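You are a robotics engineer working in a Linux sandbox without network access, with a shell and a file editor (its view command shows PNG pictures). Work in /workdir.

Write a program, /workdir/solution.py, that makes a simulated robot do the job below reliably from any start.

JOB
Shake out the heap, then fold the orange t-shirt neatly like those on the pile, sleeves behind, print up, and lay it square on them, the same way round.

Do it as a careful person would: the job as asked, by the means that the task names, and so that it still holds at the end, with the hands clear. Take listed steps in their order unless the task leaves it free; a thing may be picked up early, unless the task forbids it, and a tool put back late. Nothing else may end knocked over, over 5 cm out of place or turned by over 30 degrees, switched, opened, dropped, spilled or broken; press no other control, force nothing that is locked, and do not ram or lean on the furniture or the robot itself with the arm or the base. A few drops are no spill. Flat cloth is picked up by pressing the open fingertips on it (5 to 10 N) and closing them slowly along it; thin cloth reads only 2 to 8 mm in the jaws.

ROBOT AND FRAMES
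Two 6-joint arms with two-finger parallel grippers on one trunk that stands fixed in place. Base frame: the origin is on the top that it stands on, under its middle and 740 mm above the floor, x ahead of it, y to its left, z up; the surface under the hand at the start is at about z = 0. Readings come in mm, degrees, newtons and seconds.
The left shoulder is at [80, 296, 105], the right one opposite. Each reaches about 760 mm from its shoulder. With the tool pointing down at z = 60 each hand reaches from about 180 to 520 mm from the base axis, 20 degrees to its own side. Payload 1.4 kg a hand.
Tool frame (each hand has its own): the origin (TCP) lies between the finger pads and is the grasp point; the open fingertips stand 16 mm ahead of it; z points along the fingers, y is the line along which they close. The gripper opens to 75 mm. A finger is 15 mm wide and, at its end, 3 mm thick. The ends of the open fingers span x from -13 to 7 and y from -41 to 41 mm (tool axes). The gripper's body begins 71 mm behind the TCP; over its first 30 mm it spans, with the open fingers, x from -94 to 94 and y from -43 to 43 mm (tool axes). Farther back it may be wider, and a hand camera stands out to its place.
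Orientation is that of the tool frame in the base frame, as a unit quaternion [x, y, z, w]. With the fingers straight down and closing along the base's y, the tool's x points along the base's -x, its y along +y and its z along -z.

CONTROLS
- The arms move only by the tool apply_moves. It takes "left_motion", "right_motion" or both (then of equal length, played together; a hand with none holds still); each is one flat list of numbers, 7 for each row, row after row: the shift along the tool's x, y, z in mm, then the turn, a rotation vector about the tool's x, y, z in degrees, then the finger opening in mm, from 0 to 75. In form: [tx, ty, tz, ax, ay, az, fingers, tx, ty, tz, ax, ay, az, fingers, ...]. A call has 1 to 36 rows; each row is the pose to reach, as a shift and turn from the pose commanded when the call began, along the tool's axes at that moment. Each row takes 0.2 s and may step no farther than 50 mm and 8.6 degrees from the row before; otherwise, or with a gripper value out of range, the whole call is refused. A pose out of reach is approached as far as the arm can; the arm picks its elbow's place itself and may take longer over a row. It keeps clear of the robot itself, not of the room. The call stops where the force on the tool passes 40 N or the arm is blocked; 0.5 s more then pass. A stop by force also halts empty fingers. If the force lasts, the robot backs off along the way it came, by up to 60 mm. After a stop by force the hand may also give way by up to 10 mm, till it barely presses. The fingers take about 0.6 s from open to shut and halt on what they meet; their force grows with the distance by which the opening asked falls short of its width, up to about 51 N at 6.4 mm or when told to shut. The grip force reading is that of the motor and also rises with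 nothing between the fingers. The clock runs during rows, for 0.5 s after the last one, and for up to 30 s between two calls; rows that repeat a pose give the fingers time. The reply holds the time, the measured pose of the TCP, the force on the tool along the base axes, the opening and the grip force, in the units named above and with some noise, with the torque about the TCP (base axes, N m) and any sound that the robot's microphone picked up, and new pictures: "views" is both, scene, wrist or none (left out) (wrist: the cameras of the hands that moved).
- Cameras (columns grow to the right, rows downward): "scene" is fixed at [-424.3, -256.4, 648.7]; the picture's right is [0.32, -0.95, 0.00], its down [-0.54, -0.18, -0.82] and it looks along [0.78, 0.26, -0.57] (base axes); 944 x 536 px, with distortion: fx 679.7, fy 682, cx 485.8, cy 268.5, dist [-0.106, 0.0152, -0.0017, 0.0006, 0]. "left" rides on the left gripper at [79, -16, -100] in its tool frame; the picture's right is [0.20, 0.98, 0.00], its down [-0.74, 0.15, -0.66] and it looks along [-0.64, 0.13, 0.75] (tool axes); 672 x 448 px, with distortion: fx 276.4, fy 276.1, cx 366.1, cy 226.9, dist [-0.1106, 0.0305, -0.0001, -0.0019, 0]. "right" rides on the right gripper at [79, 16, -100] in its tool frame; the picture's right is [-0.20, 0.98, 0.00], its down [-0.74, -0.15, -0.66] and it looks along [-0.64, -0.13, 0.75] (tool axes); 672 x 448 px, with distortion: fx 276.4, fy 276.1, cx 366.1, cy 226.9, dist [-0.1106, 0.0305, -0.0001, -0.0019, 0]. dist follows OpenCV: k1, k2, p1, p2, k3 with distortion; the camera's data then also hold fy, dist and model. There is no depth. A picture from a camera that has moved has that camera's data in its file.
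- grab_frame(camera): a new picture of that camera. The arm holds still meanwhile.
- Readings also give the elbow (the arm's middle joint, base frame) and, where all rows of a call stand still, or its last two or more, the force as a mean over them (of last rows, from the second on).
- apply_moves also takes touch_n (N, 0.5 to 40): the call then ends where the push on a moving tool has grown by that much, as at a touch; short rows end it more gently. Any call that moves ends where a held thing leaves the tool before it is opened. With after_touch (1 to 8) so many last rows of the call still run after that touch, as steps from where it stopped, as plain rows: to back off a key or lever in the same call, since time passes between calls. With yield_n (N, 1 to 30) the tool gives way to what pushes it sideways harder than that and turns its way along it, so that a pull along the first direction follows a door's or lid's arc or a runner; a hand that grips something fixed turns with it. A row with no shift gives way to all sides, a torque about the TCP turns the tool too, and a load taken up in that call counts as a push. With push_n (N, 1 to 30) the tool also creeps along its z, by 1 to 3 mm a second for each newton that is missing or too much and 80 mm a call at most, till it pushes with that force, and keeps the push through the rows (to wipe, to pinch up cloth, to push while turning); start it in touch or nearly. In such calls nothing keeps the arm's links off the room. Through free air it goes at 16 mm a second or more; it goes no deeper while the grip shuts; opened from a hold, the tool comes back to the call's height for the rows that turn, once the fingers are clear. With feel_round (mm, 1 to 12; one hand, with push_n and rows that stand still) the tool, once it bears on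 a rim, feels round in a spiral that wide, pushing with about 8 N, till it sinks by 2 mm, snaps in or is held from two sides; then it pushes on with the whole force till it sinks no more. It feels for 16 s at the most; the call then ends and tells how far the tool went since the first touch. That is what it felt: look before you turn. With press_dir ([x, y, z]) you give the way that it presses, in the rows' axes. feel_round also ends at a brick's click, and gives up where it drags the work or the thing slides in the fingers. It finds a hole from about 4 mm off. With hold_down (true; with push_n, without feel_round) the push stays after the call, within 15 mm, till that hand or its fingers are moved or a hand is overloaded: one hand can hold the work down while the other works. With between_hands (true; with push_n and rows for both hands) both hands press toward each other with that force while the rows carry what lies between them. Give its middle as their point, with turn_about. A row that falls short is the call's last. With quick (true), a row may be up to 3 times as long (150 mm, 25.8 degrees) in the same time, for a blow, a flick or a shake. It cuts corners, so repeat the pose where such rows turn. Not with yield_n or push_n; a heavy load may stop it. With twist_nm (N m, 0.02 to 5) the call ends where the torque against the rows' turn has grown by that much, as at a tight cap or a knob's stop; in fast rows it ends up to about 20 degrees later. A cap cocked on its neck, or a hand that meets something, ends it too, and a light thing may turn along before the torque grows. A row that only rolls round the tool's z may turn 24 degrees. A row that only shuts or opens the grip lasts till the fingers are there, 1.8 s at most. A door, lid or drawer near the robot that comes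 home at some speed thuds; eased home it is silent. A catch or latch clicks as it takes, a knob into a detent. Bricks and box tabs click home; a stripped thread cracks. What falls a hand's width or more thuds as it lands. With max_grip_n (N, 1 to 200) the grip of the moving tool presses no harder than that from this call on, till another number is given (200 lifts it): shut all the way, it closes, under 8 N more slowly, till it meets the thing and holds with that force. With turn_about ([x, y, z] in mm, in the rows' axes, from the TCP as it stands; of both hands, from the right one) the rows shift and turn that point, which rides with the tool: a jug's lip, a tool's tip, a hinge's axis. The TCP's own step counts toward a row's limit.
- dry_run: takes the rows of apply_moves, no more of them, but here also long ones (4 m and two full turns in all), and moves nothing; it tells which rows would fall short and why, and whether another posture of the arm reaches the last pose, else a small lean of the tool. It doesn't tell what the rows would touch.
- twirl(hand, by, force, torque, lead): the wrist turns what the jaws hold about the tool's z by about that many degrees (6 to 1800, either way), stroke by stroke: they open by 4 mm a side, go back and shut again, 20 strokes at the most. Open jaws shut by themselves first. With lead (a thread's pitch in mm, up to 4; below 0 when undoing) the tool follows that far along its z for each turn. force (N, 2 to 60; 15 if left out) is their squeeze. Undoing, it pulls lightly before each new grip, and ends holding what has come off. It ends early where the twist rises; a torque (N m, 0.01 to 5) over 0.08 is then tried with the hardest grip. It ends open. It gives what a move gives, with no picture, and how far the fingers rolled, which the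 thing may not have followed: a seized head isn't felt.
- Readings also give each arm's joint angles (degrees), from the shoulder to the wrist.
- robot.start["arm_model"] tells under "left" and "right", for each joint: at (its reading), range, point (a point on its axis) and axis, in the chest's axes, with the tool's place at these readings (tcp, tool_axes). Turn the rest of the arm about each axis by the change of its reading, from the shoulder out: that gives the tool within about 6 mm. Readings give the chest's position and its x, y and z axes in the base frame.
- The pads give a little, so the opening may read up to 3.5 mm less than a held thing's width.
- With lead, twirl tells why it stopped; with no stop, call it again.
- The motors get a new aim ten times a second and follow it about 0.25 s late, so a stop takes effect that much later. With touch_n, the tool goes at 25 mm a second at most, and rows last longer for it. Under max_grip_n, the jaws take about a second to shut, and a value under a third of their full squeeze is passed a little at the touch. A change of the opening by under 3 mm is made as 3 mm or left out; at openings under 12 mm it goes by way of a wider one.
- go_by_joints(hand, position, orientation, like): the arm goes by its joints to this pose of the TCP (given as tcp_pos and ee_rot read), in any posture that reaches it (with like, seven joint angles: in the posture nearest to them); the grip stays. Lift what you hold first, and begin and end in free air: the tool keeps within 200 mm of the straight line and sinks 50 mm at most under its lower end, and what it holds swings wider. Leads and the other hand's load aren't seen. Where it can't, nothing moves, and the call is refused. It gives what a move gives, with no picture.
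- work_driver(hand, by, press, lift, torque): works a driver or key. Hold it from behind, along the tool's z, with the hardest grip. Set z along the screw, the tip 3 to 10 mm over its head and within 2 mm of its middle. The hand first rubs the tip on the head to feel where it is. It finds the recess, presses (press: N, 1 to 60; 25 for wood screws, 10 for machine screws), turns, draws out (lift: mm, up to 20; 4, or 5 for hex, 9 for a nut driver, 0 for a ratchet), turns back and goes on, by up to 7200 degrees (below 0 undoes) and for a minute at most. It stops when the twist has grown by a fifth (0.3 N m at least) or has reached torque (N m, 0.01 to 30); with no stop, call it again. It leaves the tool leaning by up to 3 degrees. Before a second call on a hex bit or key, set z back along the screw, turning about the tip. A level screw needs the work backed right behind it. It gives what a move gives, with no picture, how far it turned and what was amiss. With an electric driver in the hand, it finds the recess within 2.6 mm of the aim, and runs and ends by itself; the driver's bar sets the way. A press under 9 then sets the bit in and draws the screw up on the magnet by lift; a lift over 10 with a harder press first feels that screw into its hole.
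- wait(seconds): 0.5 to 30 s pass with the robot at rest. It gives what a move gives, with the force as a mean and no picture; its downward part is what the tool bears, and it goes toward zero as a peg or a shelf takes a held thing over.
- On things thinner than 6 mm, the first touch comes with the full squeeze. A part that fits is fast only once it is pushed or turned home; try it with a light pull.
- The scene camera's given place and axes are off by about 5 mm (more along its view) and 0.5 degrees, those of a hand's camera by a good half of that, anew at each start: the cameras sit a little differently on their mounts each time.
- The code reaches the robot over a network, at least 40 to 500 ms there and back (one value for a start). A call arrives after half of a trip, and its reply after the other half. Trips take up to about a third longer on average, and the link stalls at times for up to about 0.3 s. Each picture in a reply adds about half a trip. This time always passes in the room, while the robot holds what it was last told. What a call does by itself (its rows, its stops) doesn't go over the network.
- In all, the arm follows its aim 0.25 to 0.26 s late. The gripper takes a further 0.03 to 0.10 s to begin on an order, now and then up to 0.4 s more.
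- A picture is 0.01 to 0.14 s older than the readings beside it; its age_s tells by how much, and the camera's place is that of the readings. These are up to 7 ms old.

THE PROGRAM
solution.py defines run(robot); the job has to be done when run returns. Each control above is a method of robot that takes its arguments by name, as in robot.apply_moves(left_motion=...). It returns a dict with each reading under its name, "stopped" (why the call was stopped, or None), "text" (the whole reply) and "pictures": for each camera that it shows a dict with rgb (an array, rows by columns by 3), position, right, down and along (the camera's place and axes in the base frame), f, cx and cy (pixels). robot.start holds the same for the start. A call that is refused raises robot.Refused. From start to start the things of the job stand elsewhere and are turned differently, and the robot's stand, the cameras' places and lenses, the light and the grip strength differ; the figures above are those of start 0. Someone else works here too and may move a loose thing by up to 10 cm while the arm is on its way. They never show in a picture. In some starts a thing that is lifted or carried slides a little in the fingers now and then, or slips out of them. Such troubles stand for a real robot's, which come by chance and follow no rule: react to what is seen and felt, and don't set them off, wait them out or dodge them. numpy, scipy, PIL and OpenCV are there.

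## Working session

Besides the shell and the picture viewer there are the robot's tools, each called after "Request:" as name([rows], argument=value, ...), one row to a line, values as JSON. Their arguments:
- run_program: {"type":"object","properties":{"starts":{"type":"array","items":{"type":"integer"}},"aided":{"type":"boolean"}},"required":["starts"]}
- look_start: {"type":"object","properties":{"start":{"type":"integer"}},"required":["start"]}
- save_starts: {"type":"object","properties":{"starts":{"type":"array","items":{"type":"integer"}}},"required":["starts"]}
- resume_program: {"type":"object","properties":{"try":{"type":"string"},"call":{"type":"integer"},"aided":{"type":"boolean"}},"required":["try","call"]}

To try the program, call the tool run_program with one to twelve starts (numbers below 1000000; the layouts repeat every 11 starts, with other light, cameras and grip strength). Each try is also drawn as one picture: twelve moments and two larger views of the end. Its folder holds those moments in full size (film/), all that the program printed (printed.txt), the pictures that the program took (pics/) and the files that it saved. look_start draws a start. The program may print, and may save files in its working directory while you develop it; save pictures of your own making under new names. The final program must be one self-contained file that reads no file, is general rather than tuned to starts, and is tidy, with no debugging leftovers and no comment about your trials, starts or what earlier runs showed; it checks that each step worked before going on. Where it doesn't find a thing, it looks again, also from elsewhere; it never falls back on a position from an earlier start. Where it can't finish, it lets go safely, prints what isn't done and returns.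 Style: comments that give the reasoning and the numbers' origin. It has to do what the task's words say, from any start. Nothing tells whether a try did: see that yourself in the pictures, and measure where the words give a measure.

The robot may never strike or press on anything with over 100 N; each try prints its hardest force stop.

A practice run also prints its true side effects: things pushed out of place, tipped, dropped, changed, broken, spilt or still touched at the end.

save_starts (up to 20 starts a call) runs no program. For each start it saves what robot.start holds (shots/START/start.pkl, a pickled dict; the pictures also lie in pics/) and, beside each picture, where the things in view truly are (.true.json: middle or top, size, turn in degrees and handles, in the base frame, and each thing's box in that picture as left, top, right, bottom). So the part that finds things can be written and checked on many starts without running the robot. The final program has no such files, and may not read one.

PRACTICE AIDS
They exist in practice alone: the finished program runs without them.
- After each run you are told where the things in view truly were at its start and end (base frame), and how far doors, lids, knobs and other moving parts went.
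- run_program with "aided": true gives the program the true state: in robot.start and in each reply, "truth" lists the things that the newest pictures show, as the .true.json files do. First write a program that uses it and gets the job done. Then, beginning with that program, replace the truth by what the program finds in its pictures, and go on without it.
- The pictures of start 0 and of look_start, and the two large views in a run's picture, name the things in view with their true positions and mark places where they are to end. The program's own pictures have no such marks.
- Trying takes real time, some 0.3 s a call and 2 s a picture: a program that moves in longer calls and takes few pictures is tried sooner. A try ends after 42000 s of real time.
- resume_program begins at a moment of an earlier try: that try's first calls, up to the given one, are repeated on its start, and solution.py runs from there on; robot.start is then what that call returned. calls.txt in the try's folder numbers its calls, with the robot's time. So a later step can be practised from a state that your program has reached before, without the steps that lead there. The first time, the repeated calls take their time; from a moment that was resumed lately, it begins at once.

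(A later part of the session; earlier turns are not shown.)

```bash
cd /workdir; cat src/a_motion.py
```

```text
import itertools

import cv2
import numpy as np
from scipy import ndimage
from scipy.spatial.transform import Rotation

HANDS = ("left", "right")
OTHER = {"left": "right", "right": "left"}
SIDE = {"left": 1.0, "right": -1.0}          # sign of the arm's y
JOINTS = [0, 1, 3, 4, 5, 6]                  # the third of the seven readings is a dummy
TIP = np.array([-3.0, 0.0, 16.0])            # middle of the fingertips' ends, tool frame
OPEN = 75.0
ROW_MM, ROW_DEG = 48.0, 8.3                  # just inside a row's limits of 50 mm and 8.6 degrees


class Trouble(Exception):
    """A step did not work; the message says what was seen or felt."""


class Missed(Trouble):
    """A pinch took no cloth, and everything lies as it did."""


# ---------------------------------------------------------------- geometry

def unit(v):
    v = np.asarray(v, float)
    return v / (np.linalg.norm(v, axis=-1, keepdims=True) + 1e-12)


def heading(v):
    return float(np.degrees(np.arctan2(v[1], v[0])))


def direction(degrees):
    return np.array([np.cos(np.radians(degrees)), np.sin(np.radians(degrees))])


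def wrap(degrees):
    return (degrees + 180.0) % 360.0 - 180.0


def turn(rotvec_degrees):
    return Rotation.from_rotvec(np.radians(rotvec_degrees)).as_matrix()


def turn_between(a, b):
    """Rotation vector (degrees, in a's axes) that takes orientation a to b."""
    return np.degrees(Rotation.from_matrix(a.T @ b).as_rotvec())


def tool(yaw, lean=0.0):
    """Fingers down, closing square to the heading `yaw` and leaning to point that way."""
    return turn([0, 0, yaw]) @ turn([0, 180.0 - lean, 0])


def xyz(xy, z):
    return np.array([xy[0], xy[1], z], float)


# ---------------------------------------------------------------- one arm

class Room:
    """The bounds of the free space over the table, and the robot's fixed parts as balls."""

    def __init__(self):
        self.far, self.left, self.right = 435.0, 440.0, -420.0      # cautious, until measured
        mast = [[0, 0, 30, 55], [0, 0, 90, 40], [-25, 0, 170, 30], [-50, 0, 250, 30]]
        # Shoulders and foot plates, with the 30 mm that the robot itself keeps from them.
        bases = [[60, side * y, z, r] for side in (1, -1) for y, z, r in ((300, 97, 78), (228, 0, 72), (372, 0, 72))]
        self.fixed = np.array(mast + bases, float)
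        self.caution = 0.0              # more clearance, for a move that is tried again


class Arm:
    """Kinematics of one arm, both as the motors read it and as it truly stands."""

    # Balls that cover the hand, tool frame: x, y, z, radius (from the gripper's stated spans).
    HAND = np.array([[-45, 0, -160, 38], [-45, 0, -115, 40], [-70, 32, -72, 24], [-70, -32, -72, 24],
                     [-15, 25, -62, 26], [-15, -25, -62, 26], [30, 0, -110, 16], [85, 0, -105, 16],
                     [-3, 22, -14, 20], [-3, -22, -14, 20]], float)

    def __init__(self, name, start, room):
        model, chest = start["arm_model"][name], np.array(start["chest position"])
        self.name, self.room = name, room
        self.zero = np.array(model["at"])[JOINTS]
        self.limits = np.array(model["range"])[JOINTS] + [2.0, -2.0]
        self.limits[2, 0] = 25.0            # the arm is straight at 12 degrees, and rows can't be followed near there
        axes = unit(np.array(model["axis"])[JOINTS])
        self.cross = np.cross(np.eye(3), axes[:, None])
        self.axes, self.points = axes, np.array(model["point"])[JOINTS] + chest
        self.base = self.points[0, :2]
        self.tcp = np.array(model["tcp"]) + chest
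        self.axes0 = Rotation.from_matrix(np.array(model["tool_axes"]).T).as_matrix()
        _, shoulder, elbow, wrist, motor, _ = self.points
        ahead = axes[4] * np.sign((motor - wrist) @ axes[4])
        hump = 55 * unit(np.cross(wrist - elbow, axes[2]))     # the forearm starts off the elbow's axis
        balls = [(1, shoulder + f * (elbow - shoulder), 40) for f in (0.25, 0.5, 0.75, 1.0)]
        balls += [(2, elbow + f * (wrist - elbow) + (1 - f) * hump, 40) for f in (0, 0.25, 0.5, 0.75, 1)]
        balls += [(3, motor + 25 * ahead, 42)]
        balls += [(5, self.tcp + self.axes0 @ b[:3], b[3]) for b in self.HAND]
        self.link, self.centres, self.radii = (np.array(v) for v in zip(*balls))
        # What the calibration finds: joint offsets, a shift, and how the camera sits on its mount.
        self.offset, self.shift = np.zeros(6), np.zeros(3)
        self.mount_turn, self.mount_shift = np.zeros(3), np.zeros(3)
        lens = start["pictures"][name]
        place, axes_now = np.array(start[name + "_tcp_pos"]), Rotation.from_quat(start[name + "_ee_rot"]).as_matrix()
        self.lens_at = axes_now.T @ (lens["position"] - place)
        self.lens_axes = axes_now.T @ np.stack([lens["right"], lens["down"], lens["along"]], 1)
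        self.q, self.grip = self.zero.copy(), OPEN         # as commanded
        self.commanded = (place, axes_now)

    def links(self, q):
        """Each link's turn and shift away from the start posture, for rows of joint readings."""
        angle = np.radians(np.atleast_2d(q) - self.zero)[..., None, None]
        own = np.eye(3) + np.sin(angle) * self.cross + (1 - np.cos(angle)) * (self.cross @ self.cross)
        slip = self.points - (own @ self.points[..., None])[..., 0]
        turns, shifts = [own[:, 0]], [slip[:, 0]]
        for i in range(1, 6):
            shifts.append(shifts[-1] + (turns[-1] @ slip[:, i, :, None])[..., 0])
            turns.append(turns[-1] @ own[:, i])
        return np.stack(turns, 1), np.stack(shifts, 1)

    def read_pose(self, q, shift=0.0):
        """TCP, tool axes and the balls' centres, where the robot believes them to be."""
        turns, shifts = self.links(q)
        shifts = shifts + shift
        balls = (turns[:, self.link] @ self.centres[..., None])[..., 0] + shifts[:, self.link]
        return turns[:, 5] @ self.tcp + shifts[:, 5], turns[:, 5] @ self.axes0, balls

    def true_pose(self, q):
        return self.read_pose(q + self.offset, self.shift)

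    def tip(self, q=None):
        tcp, axes, _ = self.true_pose(self.q if q is None else q)
        return tcp[0] + axes[0] @ TIP

    def orientation(self, q=None):
        return self.true_pose(self.q if q is None else q)[1][0]

    def lens(self, tcp, axes):
        return tcp + axes @ (self.lens_at + self.mount_shift), axes @ turn(self.mount_turn) @ self.lens_axes

    def balls(self, q=None):
        return np.c_[self.true_pose(self.q if q is None else q)[2][0], self.radii]

    def crowding(self, q, balls, read, others):
        """By how many mm (or degrees) each clearance is missed.

        The room meets the true `balls`; the robot guards itself by those it has `read`, and `others`."""
        room, r, n = self.room, self.radii, len(balls)
        hand, hand_r = read[:, -len(self.HAND):], self.HAND[:, 3]
        # The elbow swings out behind the table, where the walls have door frames and ledges: more room there.
        aside = r + np.where(self.link < 3, 45, 15) + 0.6 * np.maximum(-80 - balls[..., 0], 0)
        gaps = [room.far - 12 - r - balls[..., 0], room.left - aside - balls[..., 1],
                balls[..., 1] - aside - room.right, (balls[..., 2] - r - 4)[:, :-2],
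                2 * (q - self.limits[:, 0]), 2 * (self.limits[:, 1] - q)]
        # The margins are those at which dry_run stops objecting, plus a few millimetres.
        for mine, mine_r, theirs, their_r, margin in (
                (read[:, 4:], r[4:], others, r, 31),
                (hand, hand_r, room.fixed[None, :, :3], room.fixed[:, 3], 14),
                (hand, hand_r, read[:, :4], r[:4], 22)):
            apart = np.linalg.norm(mine[:, :, None] - theirs[:, None], axis=-1)
            gaps.append((apart - mine_r[:, None] - their_r - margin - room.caution).min(2).reshape(n, -1))
        return np.maximum(-np.hstack(gaps), 0)


def reach(tip, axes, firm=(0.6, 0.2, 0.4), exact=3.0):
    """Task: the fingertips at `tip`. The orientation gives way, most easily about the closing line."""
    def task(tcp, now):
        return np.hstack([exact * (tcp + now @ TIP - tip), turn_between(axes, now) * firm])
    return task


# ---------------------------------------------------------------- both arms

class Mover:
    """Plans paths in joint space and plays them as rows."""

    def __init__(self, robot):
        self.robot, self.reply, self.room = robot, robot.start, Room()
        self.arms = {h: Arm(h, robot.start, self.room) for h in HANDS}
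        self.adrift = set(HANDS)
        self.anchor()

    def joints(self, h):
        return np.array(self.reply[h + "_joint angles"])[JOINTS]

    def take_reading(self, h):
        self.arms[h].q = self.joints(h)
        self.arms[h].commanded = (np.array(self.reply[h + "_tcp_pos"]), Rotation.from_quat(self.reply[h + "_ee_rot"]).as_matrix())

    def anchor(self):
        """Rows count from the commanded pose, which can't be read: where it is in doubt, command the present one."""
        for h in sorted(self.adrift):
            self.take_reading(h)
            try:
                self.reply = self.robot.go_by_joints(hand=h, position=list(self.reply[h + "_tcp_pos"]),
                                                     orientation=list(self.reply[h + "_ee_rot"]),
                                                     like=list(self.reply[h + "_joint angles"]))
                self.adrift.remove(h)
            except self.robot.Refused:
                pass            # the measured pose is then the best guess, good to some millimetres

    def solve(self, tasks, near, steps=40):
        """Postures near `near` that best meet each hand's task(tcp, axes) = 0 and keep their clearances.

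        A hand without a task stays as it is. Returns the postures and the cost that remains."""
        hands, n = list(tasks), 6 * len(tasks)
        probe = np.vstack([np.zeros(n), 0.02 * np.eye(n)])
        still = {h: self.arms[h].read_pose(near[h])[2] for h in HANDS if h not in tasks}
        q, best, damping = np.concatenate([near[h] for h in hands]), None, 0.02
        for _ in range(steps):
            tried = dict(zip(hands, np.split(q + probe, len(hands), 1)))
            poses = {h: self.arms[h].true_pose(tried[h]) for h in hands}
            read = {**still, **{h: self.arms[h].read_pose(tried[h])[2] for h in hands}}
            miss = np.hstack([tasks[h](*poses[h][:2]) for h in hands]
                             + [3 * self.arms[h].crowding(tried[h], poses[h][2], read[h], read[OTHER[h]]) for h in hands])
            cost = miss[0] @ miss[0]
            if best is None or cost < best[1]:
                settled = best is not None and best[1] - cost < 1e-3 * cost + 0.01
                best, damping = (q, cost, miss), damping / 3
                if settled:
                    break
            else:
                damping = 6 * damping + 0.05
            slope = (best[2][1:] - best[2][0]) / 0.02
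            step = np.linalg.solve(slope @ slope.T + damping * np.eye(n), -slope @ best[2][0])
            q = best[0] + step * min(1.0, 25.0 / (np.abs(step).max() + 1e-9))
        return {**near, **dict(zip(hands, np.split(best[0], len(hands))))}, best[1]

    def postures(self, aims, near):
        """Postures for {hand: (tip, axes)}."""
        return self.solve({h: reach(*aim) for h, aim in aims.items()}, near)[0]

    def stretch_of(self, h, a, b):
        """The share of one row's limit that the step between two postures takes."""
        tcp, axes, _ = self.arms[h].read_pose(np.array([a, b]))
        return max(np.linalg.norm(tcp[1] - tcp[0]) / ROW_MM, np.linalg.norm(turn_between(*axes)) / ROW_DEG)

    def leg(self, a, b, hands, straight, pace, rows):
        """Postures, one a row, from a to b; the fingertips go straight, or as the joints take them."""
        def blend(f):
            return {h: a[h] + f * (b[h] - a[h]) for h in HANDS}

        quarters = [blend(f) for f in np.linspace(0, 1, 5)]
        length = max(sum(self.stretch_of(h, u[h], v[h]) for u, v in zip(quarters, quarters[1:])) for h in hands)
        n = max(rows, int(np.ceil(1.05 * length / pace)))
        path = [a]
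        for k in range(1, n):
            f, guide, tasks = k / n, blend(k / n), {}
            for h in hands:
                arm = self.arms[h]
                tip = (1 - f) * arm.tip(a[h]) + f * arm.tip(b[h]) if straight else arm.tip(guide[h])
                tasks[h] = reach(tip, arm.orientation(guide[h]), (0.5, 0.5, 0.5), 3.0 if straight else 0.3)
            path.append(self.solve(tasks, {h: path[-1][h] + (b[h] - a[h]) / n for h in HANDS}, 8)[0])
        return path[1:] + [b]

    def move(self, *steps, pace=1.0, **options):
        """Plays steps in one go. A step holds for each moving hand (tip, axes) or a joint posture.

        It may also hold "grip" (one opening, or one a hand), "rows" (at least so many) and "pace"
        (share of the greatest speed). Returns None, or why the robot stopped short."""
        hands = [h for h in HANDS if any(h in s or h in np.atleast_1d(s.get("hold", ())) for s in steps)]
        q = {h: self.arms[h].q for h in HANDS}
        grip = {h: self.arms[h].grip for h in HANDS}
        limit = 3.0 if options.get("quick") else 1.0
        rows = []
        for step in steps:
            aims = {h: step[h] for h in hands if isinstance(step.get(h), tuple)}
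            given = {h: np.asarray(step[h], float) for h in hands if h in step and h not in aims}
            goal = self.postures(aims, {**q, **given}) if aims else {**q, **given}
            path = self.leg(q, goal, hands, step.get("straight", not given), limit * step.get("pace", pace),
                            step.get("rows", 1))
            want = step.get("grip", {})
            want = {**grip, **(want if isinstance(want, dict) else dict.fromkeys(hands, want))}
            for k, there in enumerate(path, 1):
                parts = next(n for n in itertools.count(1) if all(
                    self.stretch_of(h, *pair) < limit for h in hands
                    for pair in itertools.pairwise(np.linspace(q[h], there[h], n + 1))))
                for part in range(1, parts + 1):
                    f = (k - 1 + part / parts) / len(path)
                    rows.append({h: (q[h] + part / parts * (there[h] - q[h]), grip[h] + f * (want[h] - grip[h]))
                                 for h in hands})
                q = there
            grip = want
        for first in range(0, len(rows), 36):
            why = self.play(rows[first:first + 36], options)
            if why:
                return why
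        return None

    def play(self, rows, options):
        motions, poses = {}, {}
        for h in rows[0]:
            place, axes = self.arms[h].commanded
            poses[h] = self.arms[h].read_pose(np.array([row[h][0] for row in rows]))
            table = np.c_[(poses[h][0] - place) @ axes, turn_between(axes, poses[h][1]), [row[h][1] for row in rows]]
            motions[h + "_motion"] = table.ravel().tolist()
        self.reply = self.robot.apply_moves(**motions, **options)
        why = self.reply["stopped"] or ("out of reach" if "out of reach" in self.reply["text"] else None)
        for h in rows[0]:
            arm = self.arms[h]
            arm.q, arm.grip = rows[-1][h]
            arm.commanded = (poses[h][0][-1], poses[h][1][-1])
            if why:
                # The command was cut off near where the hand stands; the next anchor makes that exact.
                self.take_reading(h)
                self.adrift.add(h)
                if arm.grip > 0 or self.reply[h + "_opening"] > 15:
                    arm.grip = float(np.clip(self.reply[h + "_opening"], 0, OPEN))
        return why
```

```bash
cd /workdir; cat src/b_vision.py src/c_look.py
```

```text
# ---------------------------------------------------------------- pictures

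class Picture:
    """A picture with its lens and the camera's best known place."""

    def __init__(self, data, hand=None, q=None):
        self.rgb, self.hand, self.q = data["rgb"], hand, q
        self.matrix = np.array([[data["f"], 0, data["cx"]], [0, data.get("fy", data["f"]), data["cy"]], [0, 0, 1.0]])
        self.dist = np.array(data.get("dist", np.zeros(5)), float)
        self.place = np.array(data["position"], float)
        self.axes = np.stack([data["right"], data["down"], data["along"]], 1).astype(float)
        self.free, self.wood = None, None

    def project(self, points):
        d = (np.asarray(points, float) - self.place) @ self.axes
        x, y = (d[..., i] / np.maximum(d[..., 2], 1.0) for i in (0, 1))
        k1, k2, p1, p2, k3 = self.dist
        r2 = x * x + y * y
        k = 1 + r2 * (k1 + r2 * (k2 + r2 * k3))
        uv = np.stack([x * k + 2 * p1 * x * y + p2 * (r2 + 2 * x * x), y * k + p1 * (r2 + 2 * y * y) + 2 * p2 * x * y], -1)
        uv = uv * self.matrix.diagonal()[:2] + self.matrix[:2, 2]
        return np.where(((d[..., 2] > 1) & (r2 < 3.5))[..., None], uv, -1000.0).astype(np.float32)

    def sample(self, image, points, outside=0):
        uv = self.project(points)
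        return cv2.remap(image, uv[..., 0], uv[..., 1], cv2.INTER_LINEAR, borderValue=(outside,) * 4)

    def logs(self):
        return np.log(cv2.GaussianBlur(self.rgb.astype(np.float32), (0, 0), 0.7) + 4)


class Grid:
    """A map of part of the table: rows run against x and columns against y."""

    def __init__(self, x, y, cell):
        self.cell, self.corner = cell, np.array([x[1], y[1]], float)
        self.xy = np.stack(np.meshgrid(np.arange(x[1], x[0], -cell), np.arange(y[1], y[0], -cell), indexing="ij"), -1)

    def at(self, z):
        return np.dstack([self.xy, np.full(self.xy.shape[:2], float(z))])

    def to_xy(self, row_col):
        return self.corner - self.cell * np.asarray(row_col, float)

    def to_cell(self, xy):
        return (self.corner - np.asarray(xy, float)) / self.cell

    def read(self, image, xy):
        cells = self.to_cell(xy)
        return ndimage.map_coordinates(np.asarray(image, np.float32), [cells[..., 0], cells[..., 1]], order=1, mode="nearest")


def blur(image, sigma, weight=None):
    if weight is None:
        return cv2.GaussianBlur(np.asarray(image, np.float32), (0, 0), sigma)
    return blur(image * weight, sigma) / (blur(weight, sigma) + 1e-4)


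def disc(radius):
    return cv2.getStructuringElement(cv2.MORPH_ELLIPSE, (2 * int(radius) + 1,) * 2)


def morph(mask, operation, radius):
    return cv2.morphologyEx(mask.astype(np.uint8), operation, disc(radius)) > 0


def chroma(logs):
    """log(R/G) and log(G/B): shade drops out, and a colour cast only shifts them."""
    return logs[..., :2] - logs[..., 1:]


# The open gripper as the left hand's camera sees it, in focal lengths from the picture's centre.
# The right camera sees its mirror image.
OWN_GRIPPER = np.array([[-0.28, -0.21], [-0.88, 0.27], [-0.70, 0.58], [-0.52, 0.85], [0.52, 0.85], [0.77, 0.54],
                        [0.50, 0.11], [0.28, -0.11], [0.22, 0.41], [0.05, 0.41], [0.0, 0.48], [-0.42, 0.47]])


def unhidden(picture, balls):
    """Which pixels are not covered by the camera's own gripper or by the given balls."""
    free = np.ones(picture.rgb.shape[:2], np.uint8)
    if picture.hand:
        outline = OWN_GRIPPER * [SIDE[picture.hand], 1] * picture.matrix[0, 0] + picture.matrix[:2, 2]
        cv2.fillPoly(free, [outline.astype(np.int32)], 0)
        free = cv2.erode(free, disc(8))
    for ball in balls:
        sight = unit(ball[:3] - picture.place)
        across = unit(np.cross(sight, [0.3, 0.2, 1.0]))
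        ring = np.array([direction(a) for a in range(0, 360, 30)]) @ [across, np.cross(sight, across)]
        uv = picture.project(ball[:3] + 1.1 * ball[3] * ring)
        if (uv[:, 0] > -999).sum() > 2:
            cv2.fillConvexPoly(free, cv2.convexHull(uv[uv[:, 0] > -999].astype(np.int32)), 0)
    free[:2], free[-2:], free[:, :2], free[:, -2:] = 0, 0, 0, 0
    return cv2.erode(free, disc(4))


def wood_colour(pictures):
    """The chroma of the bare table in one camera's pictures: the commonest one where the table should be."""
    points = Grid((100, 420), (-420, 420), 5.0).at(0)
    colours = np.vstack([p.sample(chroma(p.logs()), points)[(p.sample(p.free, points) > 0) & (p.sample(p.rgb[..., 0], points) < 250)]
                         for p in pictures])
    counts, a, b = np.histogram2d(*colours.T, bins=75, range=[[-0.4, 1.1]] * 2)
    i, j = np.unravel_index(blur(counts, 1.2).argmax(), counts.shape)
    return np.array([a[i], b[j]], np.float32) + 0.01


def bare_wood(picture, grid):
    """Log brightness of the table from above, and where bare wood is seen."""
    points = grid.at(0)
    logs = picture.sample(picture.logs(), points)
    off = np.abs(blur(chroma(logs), 1.5) - picture.wood)
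    bare = (picture.sample(picture.free, points) > 0) & (off[..., 0] < 0.08) & (off[..., 1] < 0.11)
    return logs.mean(-1), bare & (logs[..., 0] < np.log(252))


# ---------------------------------------------------------------- calibration

def grain(picture, grid):
    """The wood's grain and marks from above, evened out in contrast so that shadows drop out."""
    shade, bare = bare_wood(picture, grid)
    steep = picture.place[2] / np.linalg.norm(grid.at(0) - picture.place, axis=-1) > 0.42
    bare = morph(morph(bare & steep, cv2.MORPH_CLOSE, 1), cv2.MORPH_ERODE, 2).astype(np.float32)
    detail = blur(shade, 1.0, bare) - blur(shade, 3.5, bare)
    return bare * detail / np.sqrt(blur(detail ** 2, 8, bare) + 1e-5), cv2.blur(bare, (49, 49))


def match_grain(first, second, grid, search, tolerance):
    """Pairs of table points that show the same patch of grain in two pictures."""
    (a, a_share), (b, b_share), half = first, second, 24
    b = cv2.copyMakeBorder(b, *[search] * 4, cv2.BORDER_CONSTANT)
    pairs = []
    for i in range(half, a.shape[0] - half, half):
        for j in range(half, a.shape[1] - half, half):
            if a_share[i, j] < 0.7 or b_share[i, j] < 0.6:
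                continue
            fit = cv2.matchTemplate(b[i - half:i + half + 1 + 2 * search, j - half:j + half + 1 + 2 * search],
                                    a[i - half:i + half + 1, j - half:j + half + 1], cv2.TM_CCORR_NORMED)
            _, top, _, (x, y) = cv2.minMaxLoc(fit)
            if top > 0.4 and 0 < x < 2 * search and 0 < y < 2 * search:
                dy, dx = ((q - p) / (2 * (2 * top - p - q) + 1e-9)
                          for p, q in ((fit[y - 1, x], fit[y + 1, x]), (fit[y, x - 1], fit[y, x + 1])))
                pairs.append(grid.to_xy([[i, j], [i + y + dy - search, j + x + dx - search]]))
    if len(pairs) < 6:
        return np.zeros((0, 2, 2))
    pairs = np.array(pairs)
    _, agree = cv2.estimateAffine2D(pairs[:, 0].copy(), pairs[:, 1].copy(), ransacReprojThreshold=tolerance)
    return pairs[agree.ravel() > 0] if agree is not None and agree.sum() >= 6 else pairs[:0]


def camera_slopes(arm, q):
    """How a hand camera's turn (degrees) and place (mm) follow the arm's 15 unknown errors."""
    turns, shifts = arm.links(np.array([q, arm.zero]))
    axes = (turns @ arm.axes[..., None])[..., 0]
    points = (turns @ arm.points[..., None])[..., 0] + shifts
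    tcp, tool_axes, _ = arm.read_pose(np.array([q, arm.zero]))
    # The errors are taken about the start posture, where the TCP is right to a few millimetres.
    home = np.radians(np.cross(axes[1], tcp[1] - points[1])).T
    swing = np.radians(np.cross(axes[0], arm.lens(tcp[0], tool_axes[0])[0] - points[0])).T
    none = np.zeros((3, 3))
    return np.block([[axes[0].T, none, tool_axes[0], none], [swing - home, np.eye(3), none, tool_axes[0]]]), home


def calibrate(pictures, arms):
    """Finds the arms' and cameras' errors that make all pictures agree about the table's grain.

    The hands stand 2 to 6 degrees from their readings, which is centimetres on the table. Nearly
    all of it acts as fixed offsets of the wrist's joints. Returns the number of matched patches."""
    n, grid = len(pictures), Grid((-50, 450), (-640, 640), 1.5)
    spread = np.r_[0.4, 0.4, 0.5, 2.0, 2.0, 2.5, [2.5] * 3, [0.3] * 3, [2.2] * 3]
    slopes, own = np.zeros((n, 6, 2, 15)), np.tile([0.5] * 3 + [6.0] * 3, (n, 1))      # scene camera, as stated
    for i, p in enumerate(pictures):
        if p.hand:
            slopes[i, :, HANDS.index(p.hand)] = camera_slopes(arms[p.hand], p.q)[0]
            own[i] = [0.25] * 3 + [1.0] * 3            # play in the joints, different in each picture
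    slopes, prior = slopes.reshape(6 * n, 30), np.tile(spread, 2) ** 2
    stiffness = np.linalg.inv(slopes * prior @ slopes.T + np.diag(own.ravel() ** 2))
    places, axes = np.array([p.place for p in pictures]), np.array([p.axes for p in pictures])
    errors, count = np.zeros((n, 6)), 0

    def on_table(errors, which, rays):
        origin, ray = (places + errors[:, 3:])[which], ((turn(errors[:, :3]) @ axes)[which] @ rays[..., None])[..., 0]
        return origin[:, :2] - ray[:, :2] * (origin[:, 2] / ray[:, 2])[:, None]

    for search, scale in ((30, 6.0), (8, 1.5)):          # coarse, then fine: cells to search, mm to tolerate
        grains = [grain(p, grid) for p in pictures]
        found = [(i, j, match_grain(grains[i], grains[j], grid, search, 2 * scale)) for i in range(n) for j in range(i)]
        which = np.concatenate([np.tile([i, j], (len(m), 1)) for i, j, m in found])
        spots, count = np.concatenate([m for _, _, m in found]), len(which)
        if count == 0:
            break
        sight = np.dstack([spots, np.zeros((count, 2))]) - np.array([p.place for p in pictures])[which]
        rays = (sight[:, :, None] @ np.array([p.axes for p in pictures])[which])[:, :, 0]
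        for _ in range(8):
            hits = [on_table(errors, which[:, s], rays[:, s]) for s in (0, 1)]
            miss, slope = hits[0] - hits[1], np.zeros((count, 2, n, 6))
            for k, nudge in enumerate(0.01 * np.eye(6)):
                for s, sign in ((0, 100), (1, -100)):
                    slope[np.arange(count), :, which[:, s], k] = sign * (on_table(errors + nudge, which[:, s], rays[:, s]) - hits[s])
            # Neighbouring patches overlap and err together, so each counts as if good to 3 mm only.
            weight = np.repeat(1 / (1 + (miss ** 2).sum(1) / scale ** 2) / 9, 2)
            slope = slope.reshape(2 * count, 6 * n)
            errors -= np.linalg.solve(slope.T * weight @ slope + stiffness,
                                      slope.T @ (weight * miss.ravel()) + stiffness @ errors.ravel()).reshape(n, 6)
        for p, place, frame, error in zip(pictures, places, axes, errors):
            p.place, p.axes = place + error[3:], turn(error[:3]) @ frame
    for h, found in zip(HANDS, (prior * (slopes.T @ stiffness @ errors.ravel())).reshape(2, 15)):
        arm = arms[h]
        arm.shift = found[6:9] - camera_slopes(arm, arm.zero)[1] @ found[:6]
        arm.offset, arm.mount_turn, arm.mount_shift = found[:6], found[9:12], found[12:]
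    return count


# ---------------------------------------------------------------- the shirt from above

TABLE = Grid((-40, 470), (-480, 480), 2.0)

# The shirt's top edge from shoulder to shoulder, measured on it lying flat: mm along and across.
YOKE = np.array([[np.interp(abs(b), [0, 30, 50, 58, 115], [-15, -11, 0, -8, -38]), b] for b in range(-105, 106, 7)])


def biggest(mask):
    labels, count = ndimage.label(mask)
    return labels == 1 + np.bincount(labels.ravel())[1:].argmax() if count else mask


def left_of(u):
    """The direction a quarter turn to the left."""
    return np.asarray(u)[..., ::-1] * [-1.0, 1.0]


def redness(picture, points):
    """About 0 on wood and 1 on the orange cloth; NaN where the picture can't tell."""
    logs = picture.sample(picture.logs(), points)
    tint = blur(chroma(logs), 0.7) - picture.wood
    # The cloth exceeds the wood by 0.35 in log(R/G) and 0.22 in log(G/B); clipped red leaves the second.
    score = np.where(logs[..., 0] < np.log(246), tint[..., 0] / 0.35, np.maximum(tint[..., 0] / 0.35, tint[..., 1] / 0.22))
    grey = (tint.sum(-1) < -0.22) & ~morph(tint.sum(-1) < -0.6, cv2.MORPH_DILATE, 3)        # the robot, or a wall
    grey = morph(morph(grey, cv2.MORPH_OPEN, 2), cv2.MORPH_DILATE, 1)
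    return np.where((picture.sample(picture.free, points) > 0) & ~grey, score, np.nan)


def blueness(picture, points):
    """Over 0.5 on the pile's top, which exceeds the wood by 0.75 in log(B/R); the robot and the walls reach 0.5."""
    logs = picture.sample(picture.logs(), points)
    excess = (picture.wood - blur(chroma(logs), 0.7)).sum(-1) + 0.15 * (logs[..., 2] > np.log(250))
    return np.where(picture.sample(picture.free, points) > 0, excess - 0.08, np.nan)


class Sight:
    """A shirt's outline, put together from several pictures, as if it all lay at the height z."""

    def __init__(self, pictures, room, z=3.0, grid=TABLE, colour=redness):
        self.grid, self.pictures, self.z = grid, pictures, z
        x, y = grid.xy[..., 0], grid.xy[..., 1]
        # Raised cloth hides table behind it, so a spot is cloth only if no camera sees wood there.
        score = np.fmin.reduce([colour(p, grid.at(z)) for p in pictures])
        self.known = np.isfinite(score)
        nearest = ndimage.distance_transform_edt(~self.known, return_distances=False, return_indices=True)
        on_table = (x < room.far + 5) & (y < room.left + 15) & (y > room.right - 15)
        cloth = morph((score[tuple(nearest)] > 0.5) & on_table, cv2.MORPH_OPEN, 1)
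        self.mask = ndimage.binary_fill_holes(biggest(morph(cloth, cv2.MORPH_CLOSE, 2)))
        self.area = self.mask.sum() * grid.cell ** 2
        if self.area < 4000:
            raise Trouble("the %s is not to be seen on the table" % ("orange shirt" if colour is redness else "pile"))
        self.centre = grid.xy[self.mask].mean(0)
        contour = max(cv2.findContours(self.mask.astype(np.uint8), cv2.RETR_EXTERNAL, cv2.CHAIN_APPROX_NONE)[0], key=len)
        self.outline = grid.to_xy(contour[:, 0, ::-1])
        self.unseen = self.outline[~self.known[contour[:, 0, 1], contour[:, 0, 0]]]
        self.depth = grid.cell * (ndimage.distance_transform_edt(self.mask) - ndimage.distance_transform_edt(~self.mask))

    def inward(self, point, radius=35.0):
        """The way into the cloth from a point on its outline."""
        near = self.mask & (np.linalg.norm(self.grid.xy - point, axis=-1) < radius)
        return unit(self.grid.xy[near].mean(0) - point) if near.any() else unit(self.centre - point)

    def farthest(self, way):
        return self.outline[(self.outline @ way).argmax()]

    def fill(self, points):
        """The share of cloth within 30 mm: a half on a straight edge, a quarter at a square corner."""
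        patch = disc(30 / self.grid.cell).astype(np.float32)
        return self.grid.read(cv2.filter2D(self.mask.astype(np.float32), -1, patch / patch.sum()), np.asarray(points))

    def corner(self, merit):
        """The point of the outline with the best merit (mm); a square corner gets 25 mm more than an edge."""
        return self.outline[(merit - 100 * self.fill(self.outline)).argmax()]

    def ends(self):
        """The two points of the outline that lie farthest apart, the one to the left first."""
        some = self.outline[::2]
        i, j = np.unravel_index(np.linalg.norm(some[:, None] - some, axis=-1).argmax(), (len(some),) * 2)
        return (some[i], some[j]) if some[i][1] > some[j][1] else (some[j], some[i])

    def border(self, start, way):
        """Where the cloth ends for good, going from this point in this direction."""
        ray = start + np.arange(0, 400.0)[:, None] * way
        on = np.flatnonzero(self.grid.read(self.depth, ray) > 0)
        if not len(on):
            raise Trouble("the cloth is not where it should be")
        return ray[on[-1]]

    def misfit(self, points):
        """The mean distance of rows of points from the outline; no point counts for more than 12 mm."""
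        return np.minimum(np.abs(self.grid.read(self.depth, points)), 12).mean(-1)

    def yoke(self, toward, shape=YOKE):
        """The middle between the collar's tips, the way that the collar points, and the misfit."""
        best = np.array([*self.farthest(toward), heading(toward)])
        for reach_mm, reach_deg in ((84, 20), (8, 4)):
            poses = best + np.array(list(itertools.product(*[np.linspace(-r, r, n) for r, n in (
                (reach_mm, 29), (reach_mm, 29), (reach_deg, 9))])))
            along = direction(poses[:, 2]).T[:, None]
            misfit = self.misfit(poses[:, None, :2] + shape[:, :1] * along + shape[:, 1:] * left_of(along))
            best = poses[misfit.argmin()]
        return best[:2], direction(best[2]), misfit.min()

    def hem(self, headings=range(0, 360, 2), widths=(235, 305)):
        """The best straight end with two square corners: its middle, outward way, width and misfit."""
        best = (None, None, 0.0, 12.0)
        for u in direction(np.array(headings)).T:
            a, b = self.outline @ u, self.outline @ left_of(u)
            edge = np.median(a[a > a.max() - 16])
            flanks = b[(a < edge - 25) & (a > edge - 70)]
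            if len(flanks) and widths[0] < np.ptp(flanks) < widths[1]:
                low, high = np.median(flanks[flanks < flanks.min() + 16]), np.median(flanks[flanks > flanks.max() - 16])
                shape = [(edge, t) for t in np.linspace(low + 20, high - 20, 14)]
                shape += [(edge - t, side) for t in (22, 36, 50, 64) for side in (low, high)]
                misfit = self.misfit(np.array(shape) @ [u, left_of(u)])
                if misfit < best[3]:
                    best = (edge * u + (low + high) / 2 * left_of(u), u, high - low, misfit)
        return best

    def emblem(self):
        """The middle and the area of the print, which is about three times as bright in blue as the cloth."""
        points, pale = self.grid.at(self.z), []
        for p in self.pictures:
            blue, seen = p.sample(p.logs()[..., 2], points), self.mask & (p.sample(p.free, points) > 0)
            if seen.sum() > 500:
                pale.append(np.where(seen, blue - np.median(blue[seen]) > 0.62, np.nan))
        seen = np.isfinite(pale)
        share = np.nansum(pale, 0) / np.maximum(seen.sum(0), 1)
        blob = ndimage.binary_fill_holes(biggest(morph((share > 0.4) & (self.depth > 6), cv2.MORPH_OPEN, 2)))
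        return (self.grid.xy[blob].mean(0) if blob.any() else None), blob.sum() * self.grid.cell ** 2


class Box:
    """The smallest rectangle round a folded shirt; `up` is that side's way which is nearest to the given one."""

    def __init__(self, sight, up=None):
        xy = sight.grid.xy[sight.mask]

        def bounds(u):
            return np.percentile(xy @ np.array([u, left_of(u)]).T, [1, 99], axis=0)

        ways = direction((0 if up is None else heading(up)) + np.arange(-45, 45, 1.0)).T
        self.up = min(ways, key=lambda u: np.prod(np.ptp(bounds(u), axis=0)))
        if up is None:
            # The shoulders slope, so the outline stays farthest from the corners at the collar's end.
            ways = direction(heading(self.up) + np.arange(0, 360, 90)).T
            self.up = min(ways, key=lambda u: sum(sight.grid.read(sight.depth, np.array(
                [[bounds(u)[1, 0], b] for b in bounds(u)[:, 1]]) @ [u, left_of(u)])))
        low, high = bounds(self.up)
        self.centre, self.size = (low + high) / 2 @ [self.up, left_of(self.up)], (high - low) / 0.98 + 3
        self.fill = sight.area / np.prod(self.size)

    def corners(self):
        return self.centre + np.array([[-1, -1], [-1, 1], [1, 1], [1, -1]]) * self.size / 2 @ [self.up, left_of(self.up)]


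def measure_room(pictures, room):
    """Sets the room's bounds where the bare wood ends."""
    grid = Grid((100, 560), (-820, 820), 4.0)
    wood = np.any([morph(bare_wood(p, grid)[1], cv2.MORPH_OPEN, 2) for p in pictures], 0)
    wood = biggest(morph(wood, cv2.MORPH_CLOSE, 2))
    x, y = (np.where(wood, grid.xy[..., i], np.nan) for i in (0, 1))
    columns, rows = wood.sum(0) > 20, wood.sum(1) > 60
    room.far = float(np.percentile(np.nanmax(x[:, columns], 0), 60))
    room.left = float(np.percentile(np.nanmax(y[rows], 1), 70))
    room.right = float(np.percentile(np.nanmin(y[rows], 1), 30))
```

```bash
cd /workdir; cat src/d_hands.py
```

```text
# ---------------------------------------------------------------- handling cloth

# Joint postures; the arms mirror each other, so one list does for both.
SURVEY = np.array([7.0, -20, 97, 83, 46, 102])      # camera 440 mm over the table's middle, looking down
PARKED = np.array([-2.0, -30, 100, 82, 90, 0])      # out of the other arm's way


class Hands(Mover):
    """Looks at cloth, pinches it, and carries it."""

    def __init__(self, robot):
        super().__init__(robot)
        self.middle = 0.0           # y of the middle of the work place
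        self.wood = {}              # the table's colour, by camera

    def picture(self, camera, data=None):
        data = data or self.grab(camera)
        hand = camera if camera in HANDS else None
        p = Picture(data, hand, self.joints(hand) if hand else None)
        if hand:
            tcp, axes, _ = self.arms[hand].true_pose(p.q)
            p.place, p.axes = self.arms[hand].lens(tcp[0], axes[0])
        balls = [self.arms[h].balls(self.joints(h))[:9 if h == hand else None] for h in HANDS]
        p.free, p.wood = unhidden(p, np.vstack(balls + [self.room.fixed[:4]])), self.wood.get(camera)
        return p

    def grab(self, camera):
        reply = self.robot.grab_frame(camera=camera)
        self.reply = {**self.reply, **reply}
        return reply["pictures"][camera]

    def go(self, *steps, **options):
        """A move that is to run to its end. Where the robot won't follow, the rest is planned more cautiously."""
        why = self.move(*steps, **options)
        for self.room.caution in (8.0, 20.0):
            if why == "out of reach":
                self.anchor()
                why = self.move({key: value for step in steps for key, value in step.items()})
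        self.room.caution = 0.0
        if why:
            raise Trouble("a move was cut short: " + why)

    def natural(self, h, xy, z, yaw=None):
        """An easy pose at this place: leaning away from the arm's base the more the higher it is.

        With `yaw` the hand rolls, as far as it can, to close square to that heading."""
        outward = heading(np.asarray(xy) - self.arms[h].base)
        roll = 0.0 if yaw is None else np.clip(outward - yaw, -108, 108)
        return xyz(xy, z), tool(outward, np.interp(z, [80, 380, 540], [0, 50, 85])) @ turn([0, 0, roll])

    def yaw(self, h):
        """The hand's heading, square to its closing line, counted on from the arm's own without a wrap."""
        arm = self.arms[h]
        outward = heading(arm.tip()[:2] - arm.base)
        return outward + wrap(heading(arm.orientation()[:, 1]) - 90 - outward)

    def travel(self, goal, grip):
        """Takes empty hands to these postures: together, or one after the other where that keeps them apart."""
        def crowding(steps):
            q, worst = {h: self.arms[h].q for h in HANDS}, 0.0
            for step in steps:
                path = {h: np.linspace(q[h], step.get(h, q[h]), 12) for h in HANDS}
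                read = {h: self.arms[h].read_pose(path[h])[2] for h in HANDS}
                worst += sum(self.arms[h].crowding(path[h], self.arms[h].true_pose(path[h])[2], read[h], read[OTHER[h]]).max(1).sum()
                             for h in HANDS)
                q = {**q, **step}
            return worst + 20 * len(steps)

        orders = [[goal]] + [[{h: goal[h]}, goal] for h in goal] + [[{OTHER[h]: PARKED}, {h: goal[h]}, goal] for h in goal]
        self.go(*[{**step, "grip": grip} for step in min(orders, key=crowding)])

    def look_at(self, h, target, height=340.0, offset=(0, 0)):
        """A picture of the target from about so high over it, and so far to the side."""
        arm = self.arms[h]
        lens_at = arm.lens_at + arm.mount_shift
        ray = turn(arm.mount_turn) @ arm.lens_axes @ unit([0, -0.42, 1.0])      # clear of the hand's own fingers

        def task(tcp, axes):
            place = tcp + axes @ lens_at
            return np.hstack([300 * (axes @ ray - unit(target - place)), (place - target - xyz(offset, height)) * [0.3, 0.3, 0.5]])

        outward = heading(target[:2] - arm.base)
        found = [self.solve({h: task}, {h: np.array([-SIDE[h] * outward, -20, 100, 80, 90, roll]), OTHER[h]: PARKED})
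                 for roll in (-90, 0, 90)]
        self.travel(min(found, key=lambda f: f[1])[0], OPEN)
        self.robot.wait(seconds=0.5)
        return self.picture(h)

    def survey(self, z=3.0):
        """The shirt as both hands see it from above, with further looks at what is hidden from there."""
        self.travel(dict.fromkeys(HANDS, SURVEY), OPEN)
        self.robot.wait(seconds=0.5)
        pictures = [self.picture(h) for h in HANDS]
        for _ in range(2):
            sight = Sight(pictures, self.room, z)
            hidden = sight.unseen[sight.unseen[:, 0] > 90]          # nearer than that, no hand can pinch anyway
            if len(hidden) < 8:
                break
            spot = hidden[np.linalg.norm(hidden - sight.centre, axis=1).argmin()]
            pictures.append(self.look_at("left" if spot[1] > 0 else "right", xyz(spot, 0)))
        self.anchor()
        return Sight(pictures, self.room, z)

    def pinch_postures(self, grasps, turning=0.0):
        """The best postures for {hand: (spot, heading along which it closes)}, and their cost.

        Of a hand's two ways round, that one is preferred which leaves room for `turning` afterwards."""
        choices, parked = [], dict.fromkeys(HANDS, PARKED)
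        for h, (spot, closing) in grasps.items():
            yaw = heading(spot - self.arms[h].base)
            # Each hand is first placed alone, leaning away from the other, so that they meet from their own sides.
            away = unit(spot - np.mean([s for s, _ in grasps.values()], 0))
            lean = turn(15 * np.cross([0, 0, 1], xyz(away, 0)))
            choices.append([(h, reach(xyz(spot, 0), tool(yaw + roll), (1.5, 0.2, 0.4)),
                             self.solve({h: reach(xyz(spot, 0), lean @ tool(yaw + roll))},
                                        {**parked, h: np.array([-SIDE[h] * yaw, 5, 115, 50, 90, np.clip(SIDE[h] * roll, -110, 110)])})[0][h],
                             0.01 * (yaw + roll + turning + 35 * SIDE[h]) ** 2)
                            for roll in wrap(closing + np.array([90, 270]) - yaw) if abs(roll) < 130])
        found = []
        for choice in itertools.product(*choices):
            q, cost = self.solve({h: task for h, task, _, _ in choice}, {**parked, **{h: seed for h, _, seed, _ in choice}})
            found.append((cost + sum(twist for _, _, _, twist in choice), q, cost))
        return min(found, key=lambda f: f[0])[1:]

    def raised(self, h, z, q=None):
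        """The hand's pose with its fingertips at another height."""
        arm = self.arms[h]
        return xyz(arm.tip(q), z), arm.orientation(q)

    def shut(self, hands, poses, opening):
        """Closes the jaws in a second, while the hands follow poses(share closed, extra depth)."""
        # Rows that only shut the grip wait for the fingers, so the push is varied a little from row to row.
        # Cloth that slips along a closing finger is reported as lost, which ends the call: then go on closing.
        for _ in range(4):
            done = 1 - max(self.arms[h].grip for h in hands) / opening
            shares = [share for share in (0.17, 0.34, 0.51, 0.68, 1.0) if share > done + 0.05 or share == 1]
            rows = [{**poses(share, 2.5 * (k % 2)), "grip": opening * (1 - share)} for k, share in enumerate(shares, 1)]
            if not self.move(poses(done, 0), *rows, {**poses(1, 0), "rows": 2}):
                return
        raise Trouble("the fingers could not close on the cloth")

    def pinch(self, grasps, opening=40.0, hover=60.0, turning=0.0, toward=None):
        """Presses the open fingertips on the cloth with 7 N (the arm gives 1 mm a newton) and closes them.

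        With `toward`, the finger on that side stays in its place, so that the cloth there isn't drawn."""
        q, cost = self.pinch_postures(grasps, turning)
        if cost > 900:
            raise Trouble("the hands can't get at the cloth there")
        self.travel(self.postures({h: self.raised(h, hover, q[h]) for h in grasps}, q), opening)
        self.go({**{h: self.raised(h, 14, q[h]) for h in grasps}, "pace": 0.6},
                {**{h: self.raised(h, -4, q[h]) for h in grasps}, "rows": 2})
        level = {h: self.arms[h].tip(self.joints(h))[2] for h in grasps}
        slide = {h: np.zeros(2) if toward is None else direction(closing) * np.sign(direction(closing) @ toward) * opening / 2
                 for h, (_, closing) in grasps.items()}
        self.shut(grasps, lambda share, more: {
            h: (xyz(self.arms[h].tip(q[h])[:2] + share * slide[h], level[h] - 7 - more), self.arms[h].orientation(q[h]))
            for h in grasps}, opening)
        if not all(self.holds(h) for h in grasps):
            self.release(list(grasps))
            raise Missed("a pinch took no cloth")

    def scoop(self, h, edge, inward, tilt, bite, opening, floor=0.0):
        """Takes a folded edge: the lower finger slides under it and the upper one comes down on it."""
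        axes = turn(tilt * np.cross(xyz(inward, 0), [0, 0, 1])) @ tool(heading(inward) - 90)
        across = axes[:, 1]             # from the lower finger to the upper one

        def pose(depth, z, gap):
            return xyz(edge + depth * inward, z) + (gap / 2 + 2) * across, axes

        outward = heading(edge - self.arms[h].base)
        near = {OTHER[h]: PARKED, h: np.array([-SIDE[h] * outward, 5, 115, 50, 90, SIDE[h] * wrap(heading(inward) - 90 - outward)])}
        self.travel(self.postures({h: pose(-14, floor + 70, opening)}, near), opening)
        self.go({h: pose(-14, floor + 12, opening), "pace": 0.6}, {h: pose(-14, floor - 3, opening), "rows": 2})
        level = self.arms[h].tip(self.joints(h))[2] - pose(0, 0, opening)[0][2]
        self.go({h: pose(bite, level - 4, opening), "rows": 4})
        self.shut([h], lambda share, more: {h: pose(bite, level - 3 - more, opening * (1 - share))}, opening)

    def holds(self, h):
        """Empty jaws read 0, and one doubled layer reads 2 mm."""
        return self.reply[h + "_opening"] > 0.7

    def check_hold(self, hands):
        for h in hands:
            if not self.holds(h):
                raise Trouble("the %s hand holds no cloth" % h)

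    def release(self, hands, opening=30.0, away=(0, 0), height=70.0):
        tips = {h: self.arms[h].tip() for h in hands}
        self.go({**{h: self.raised(h, tips[h][2] + 7) for h in hands}, "grip": opening, "rows": 3},
                {**{h: (xyz(tips[h][:2] + away, tips[h][2] + height), self.arms[h].orientation()) for h in hands}, "pace": 0.7})

    def shake(self, hands, times=2, drop=100.0):
        top = {h: self.arms[h].q for h in hands}
        low = self.postures({h: self.raised(h, self.arms[h].tip()[2] - drop) for h in hands},
                            {h: self.arms[h].q for h in HANDS})
        self.go(*[{h: low[h] for h in hands}, top] * times, {**top, "rows": 2}, quick=True)

    def trail(self, h, x=255.0):
        """Lets the shirt hang from one hand, shakes it, and trails it out along the table."""
        side, (*here, z), y = SIDE[h], self.arms[h].tip(), self.middle
        self.go({h: self.natural(h, here, max(z, 130))}, {h: self.natural(h, np.add(here, [x, y]) / 2, max(z, 350))},
                {h: self.natural(h, (x, y), 510)})
        self.check_hold([h])
        self.shake([h])
        self.check_hold([h])
        self.go({h: self.natural(h, (x, y - side * 170), 410)}, {h: self.natural(h, (x, y + side * 30), 170)},
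                {h: self.natural(h, (x, y + side * 215), 20)})
        self.check_hold([h])
        self.release([h])


class Line:
    """The stretch of cloth between the two hands; they turn with it, so that it isn't twisted."""

    def __init__(self, hands):
        self.hands = hands
        left, right = (hands.arms[h].tip()[:2] for h in HANDS)
        self.centre, self.span = (left + right) / 2, np.linalg.norm(left - right)
        self.heading = 90 + wrap(heading(left - right) - 90)
        self.skew = {h: hands.yaw(h) - self.heading for h in HANDS}

    def at(self, centre, z, along=90.0, span=None):
        half = (span or self.span) / 2 * direction(along)
        return {h: self.hands.natural(h, np.asarray(centre) + SIDE[h] * half, z, along + self.skew[h]) for h in HANDS}

    def hang(self, x, z, longest):
        """Lifts the line, turns it parallel to the wall, and draws it taut."""
        hands, goal = self.hands, np.array([x, self.hands.middle])
        self.span = min(self.span, longest) - 20
        hands.go({h: hands.raised(h, 45) for h in HANDS},
                 self.at(0.7 * self.centre + 0.3 * goal, 0.55 * z, 0.7 * self.heading + 27), self.at(goal, z))
        hands.check_hold(HANDS)
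        hands.move(self.at(goal, z, span=longest), touch_n=4.0)
        self.span = np.linalg.norm(np.subtract(*[hands.arms[h].tip(hands.joints(h)) for h in HANDS])) - 4
        hands.go(self.at(goal, z))
        hands.check_hold(HANDS)

    def lay(self, path, y=0.0):
        """Takes the line through these points (x, z), with a pause for the swing at the first, and lets go."""
        steps = [{**self.at((x, self.hands.middle + y), z), "pace": 0.7} for x, z in path]
        self.hands.go(steps[0], {**steps[0], "rows": 2}, *steps[1:])
        self.hands.check_hold(HANDS)
        self.hands.release(HANDS)
```

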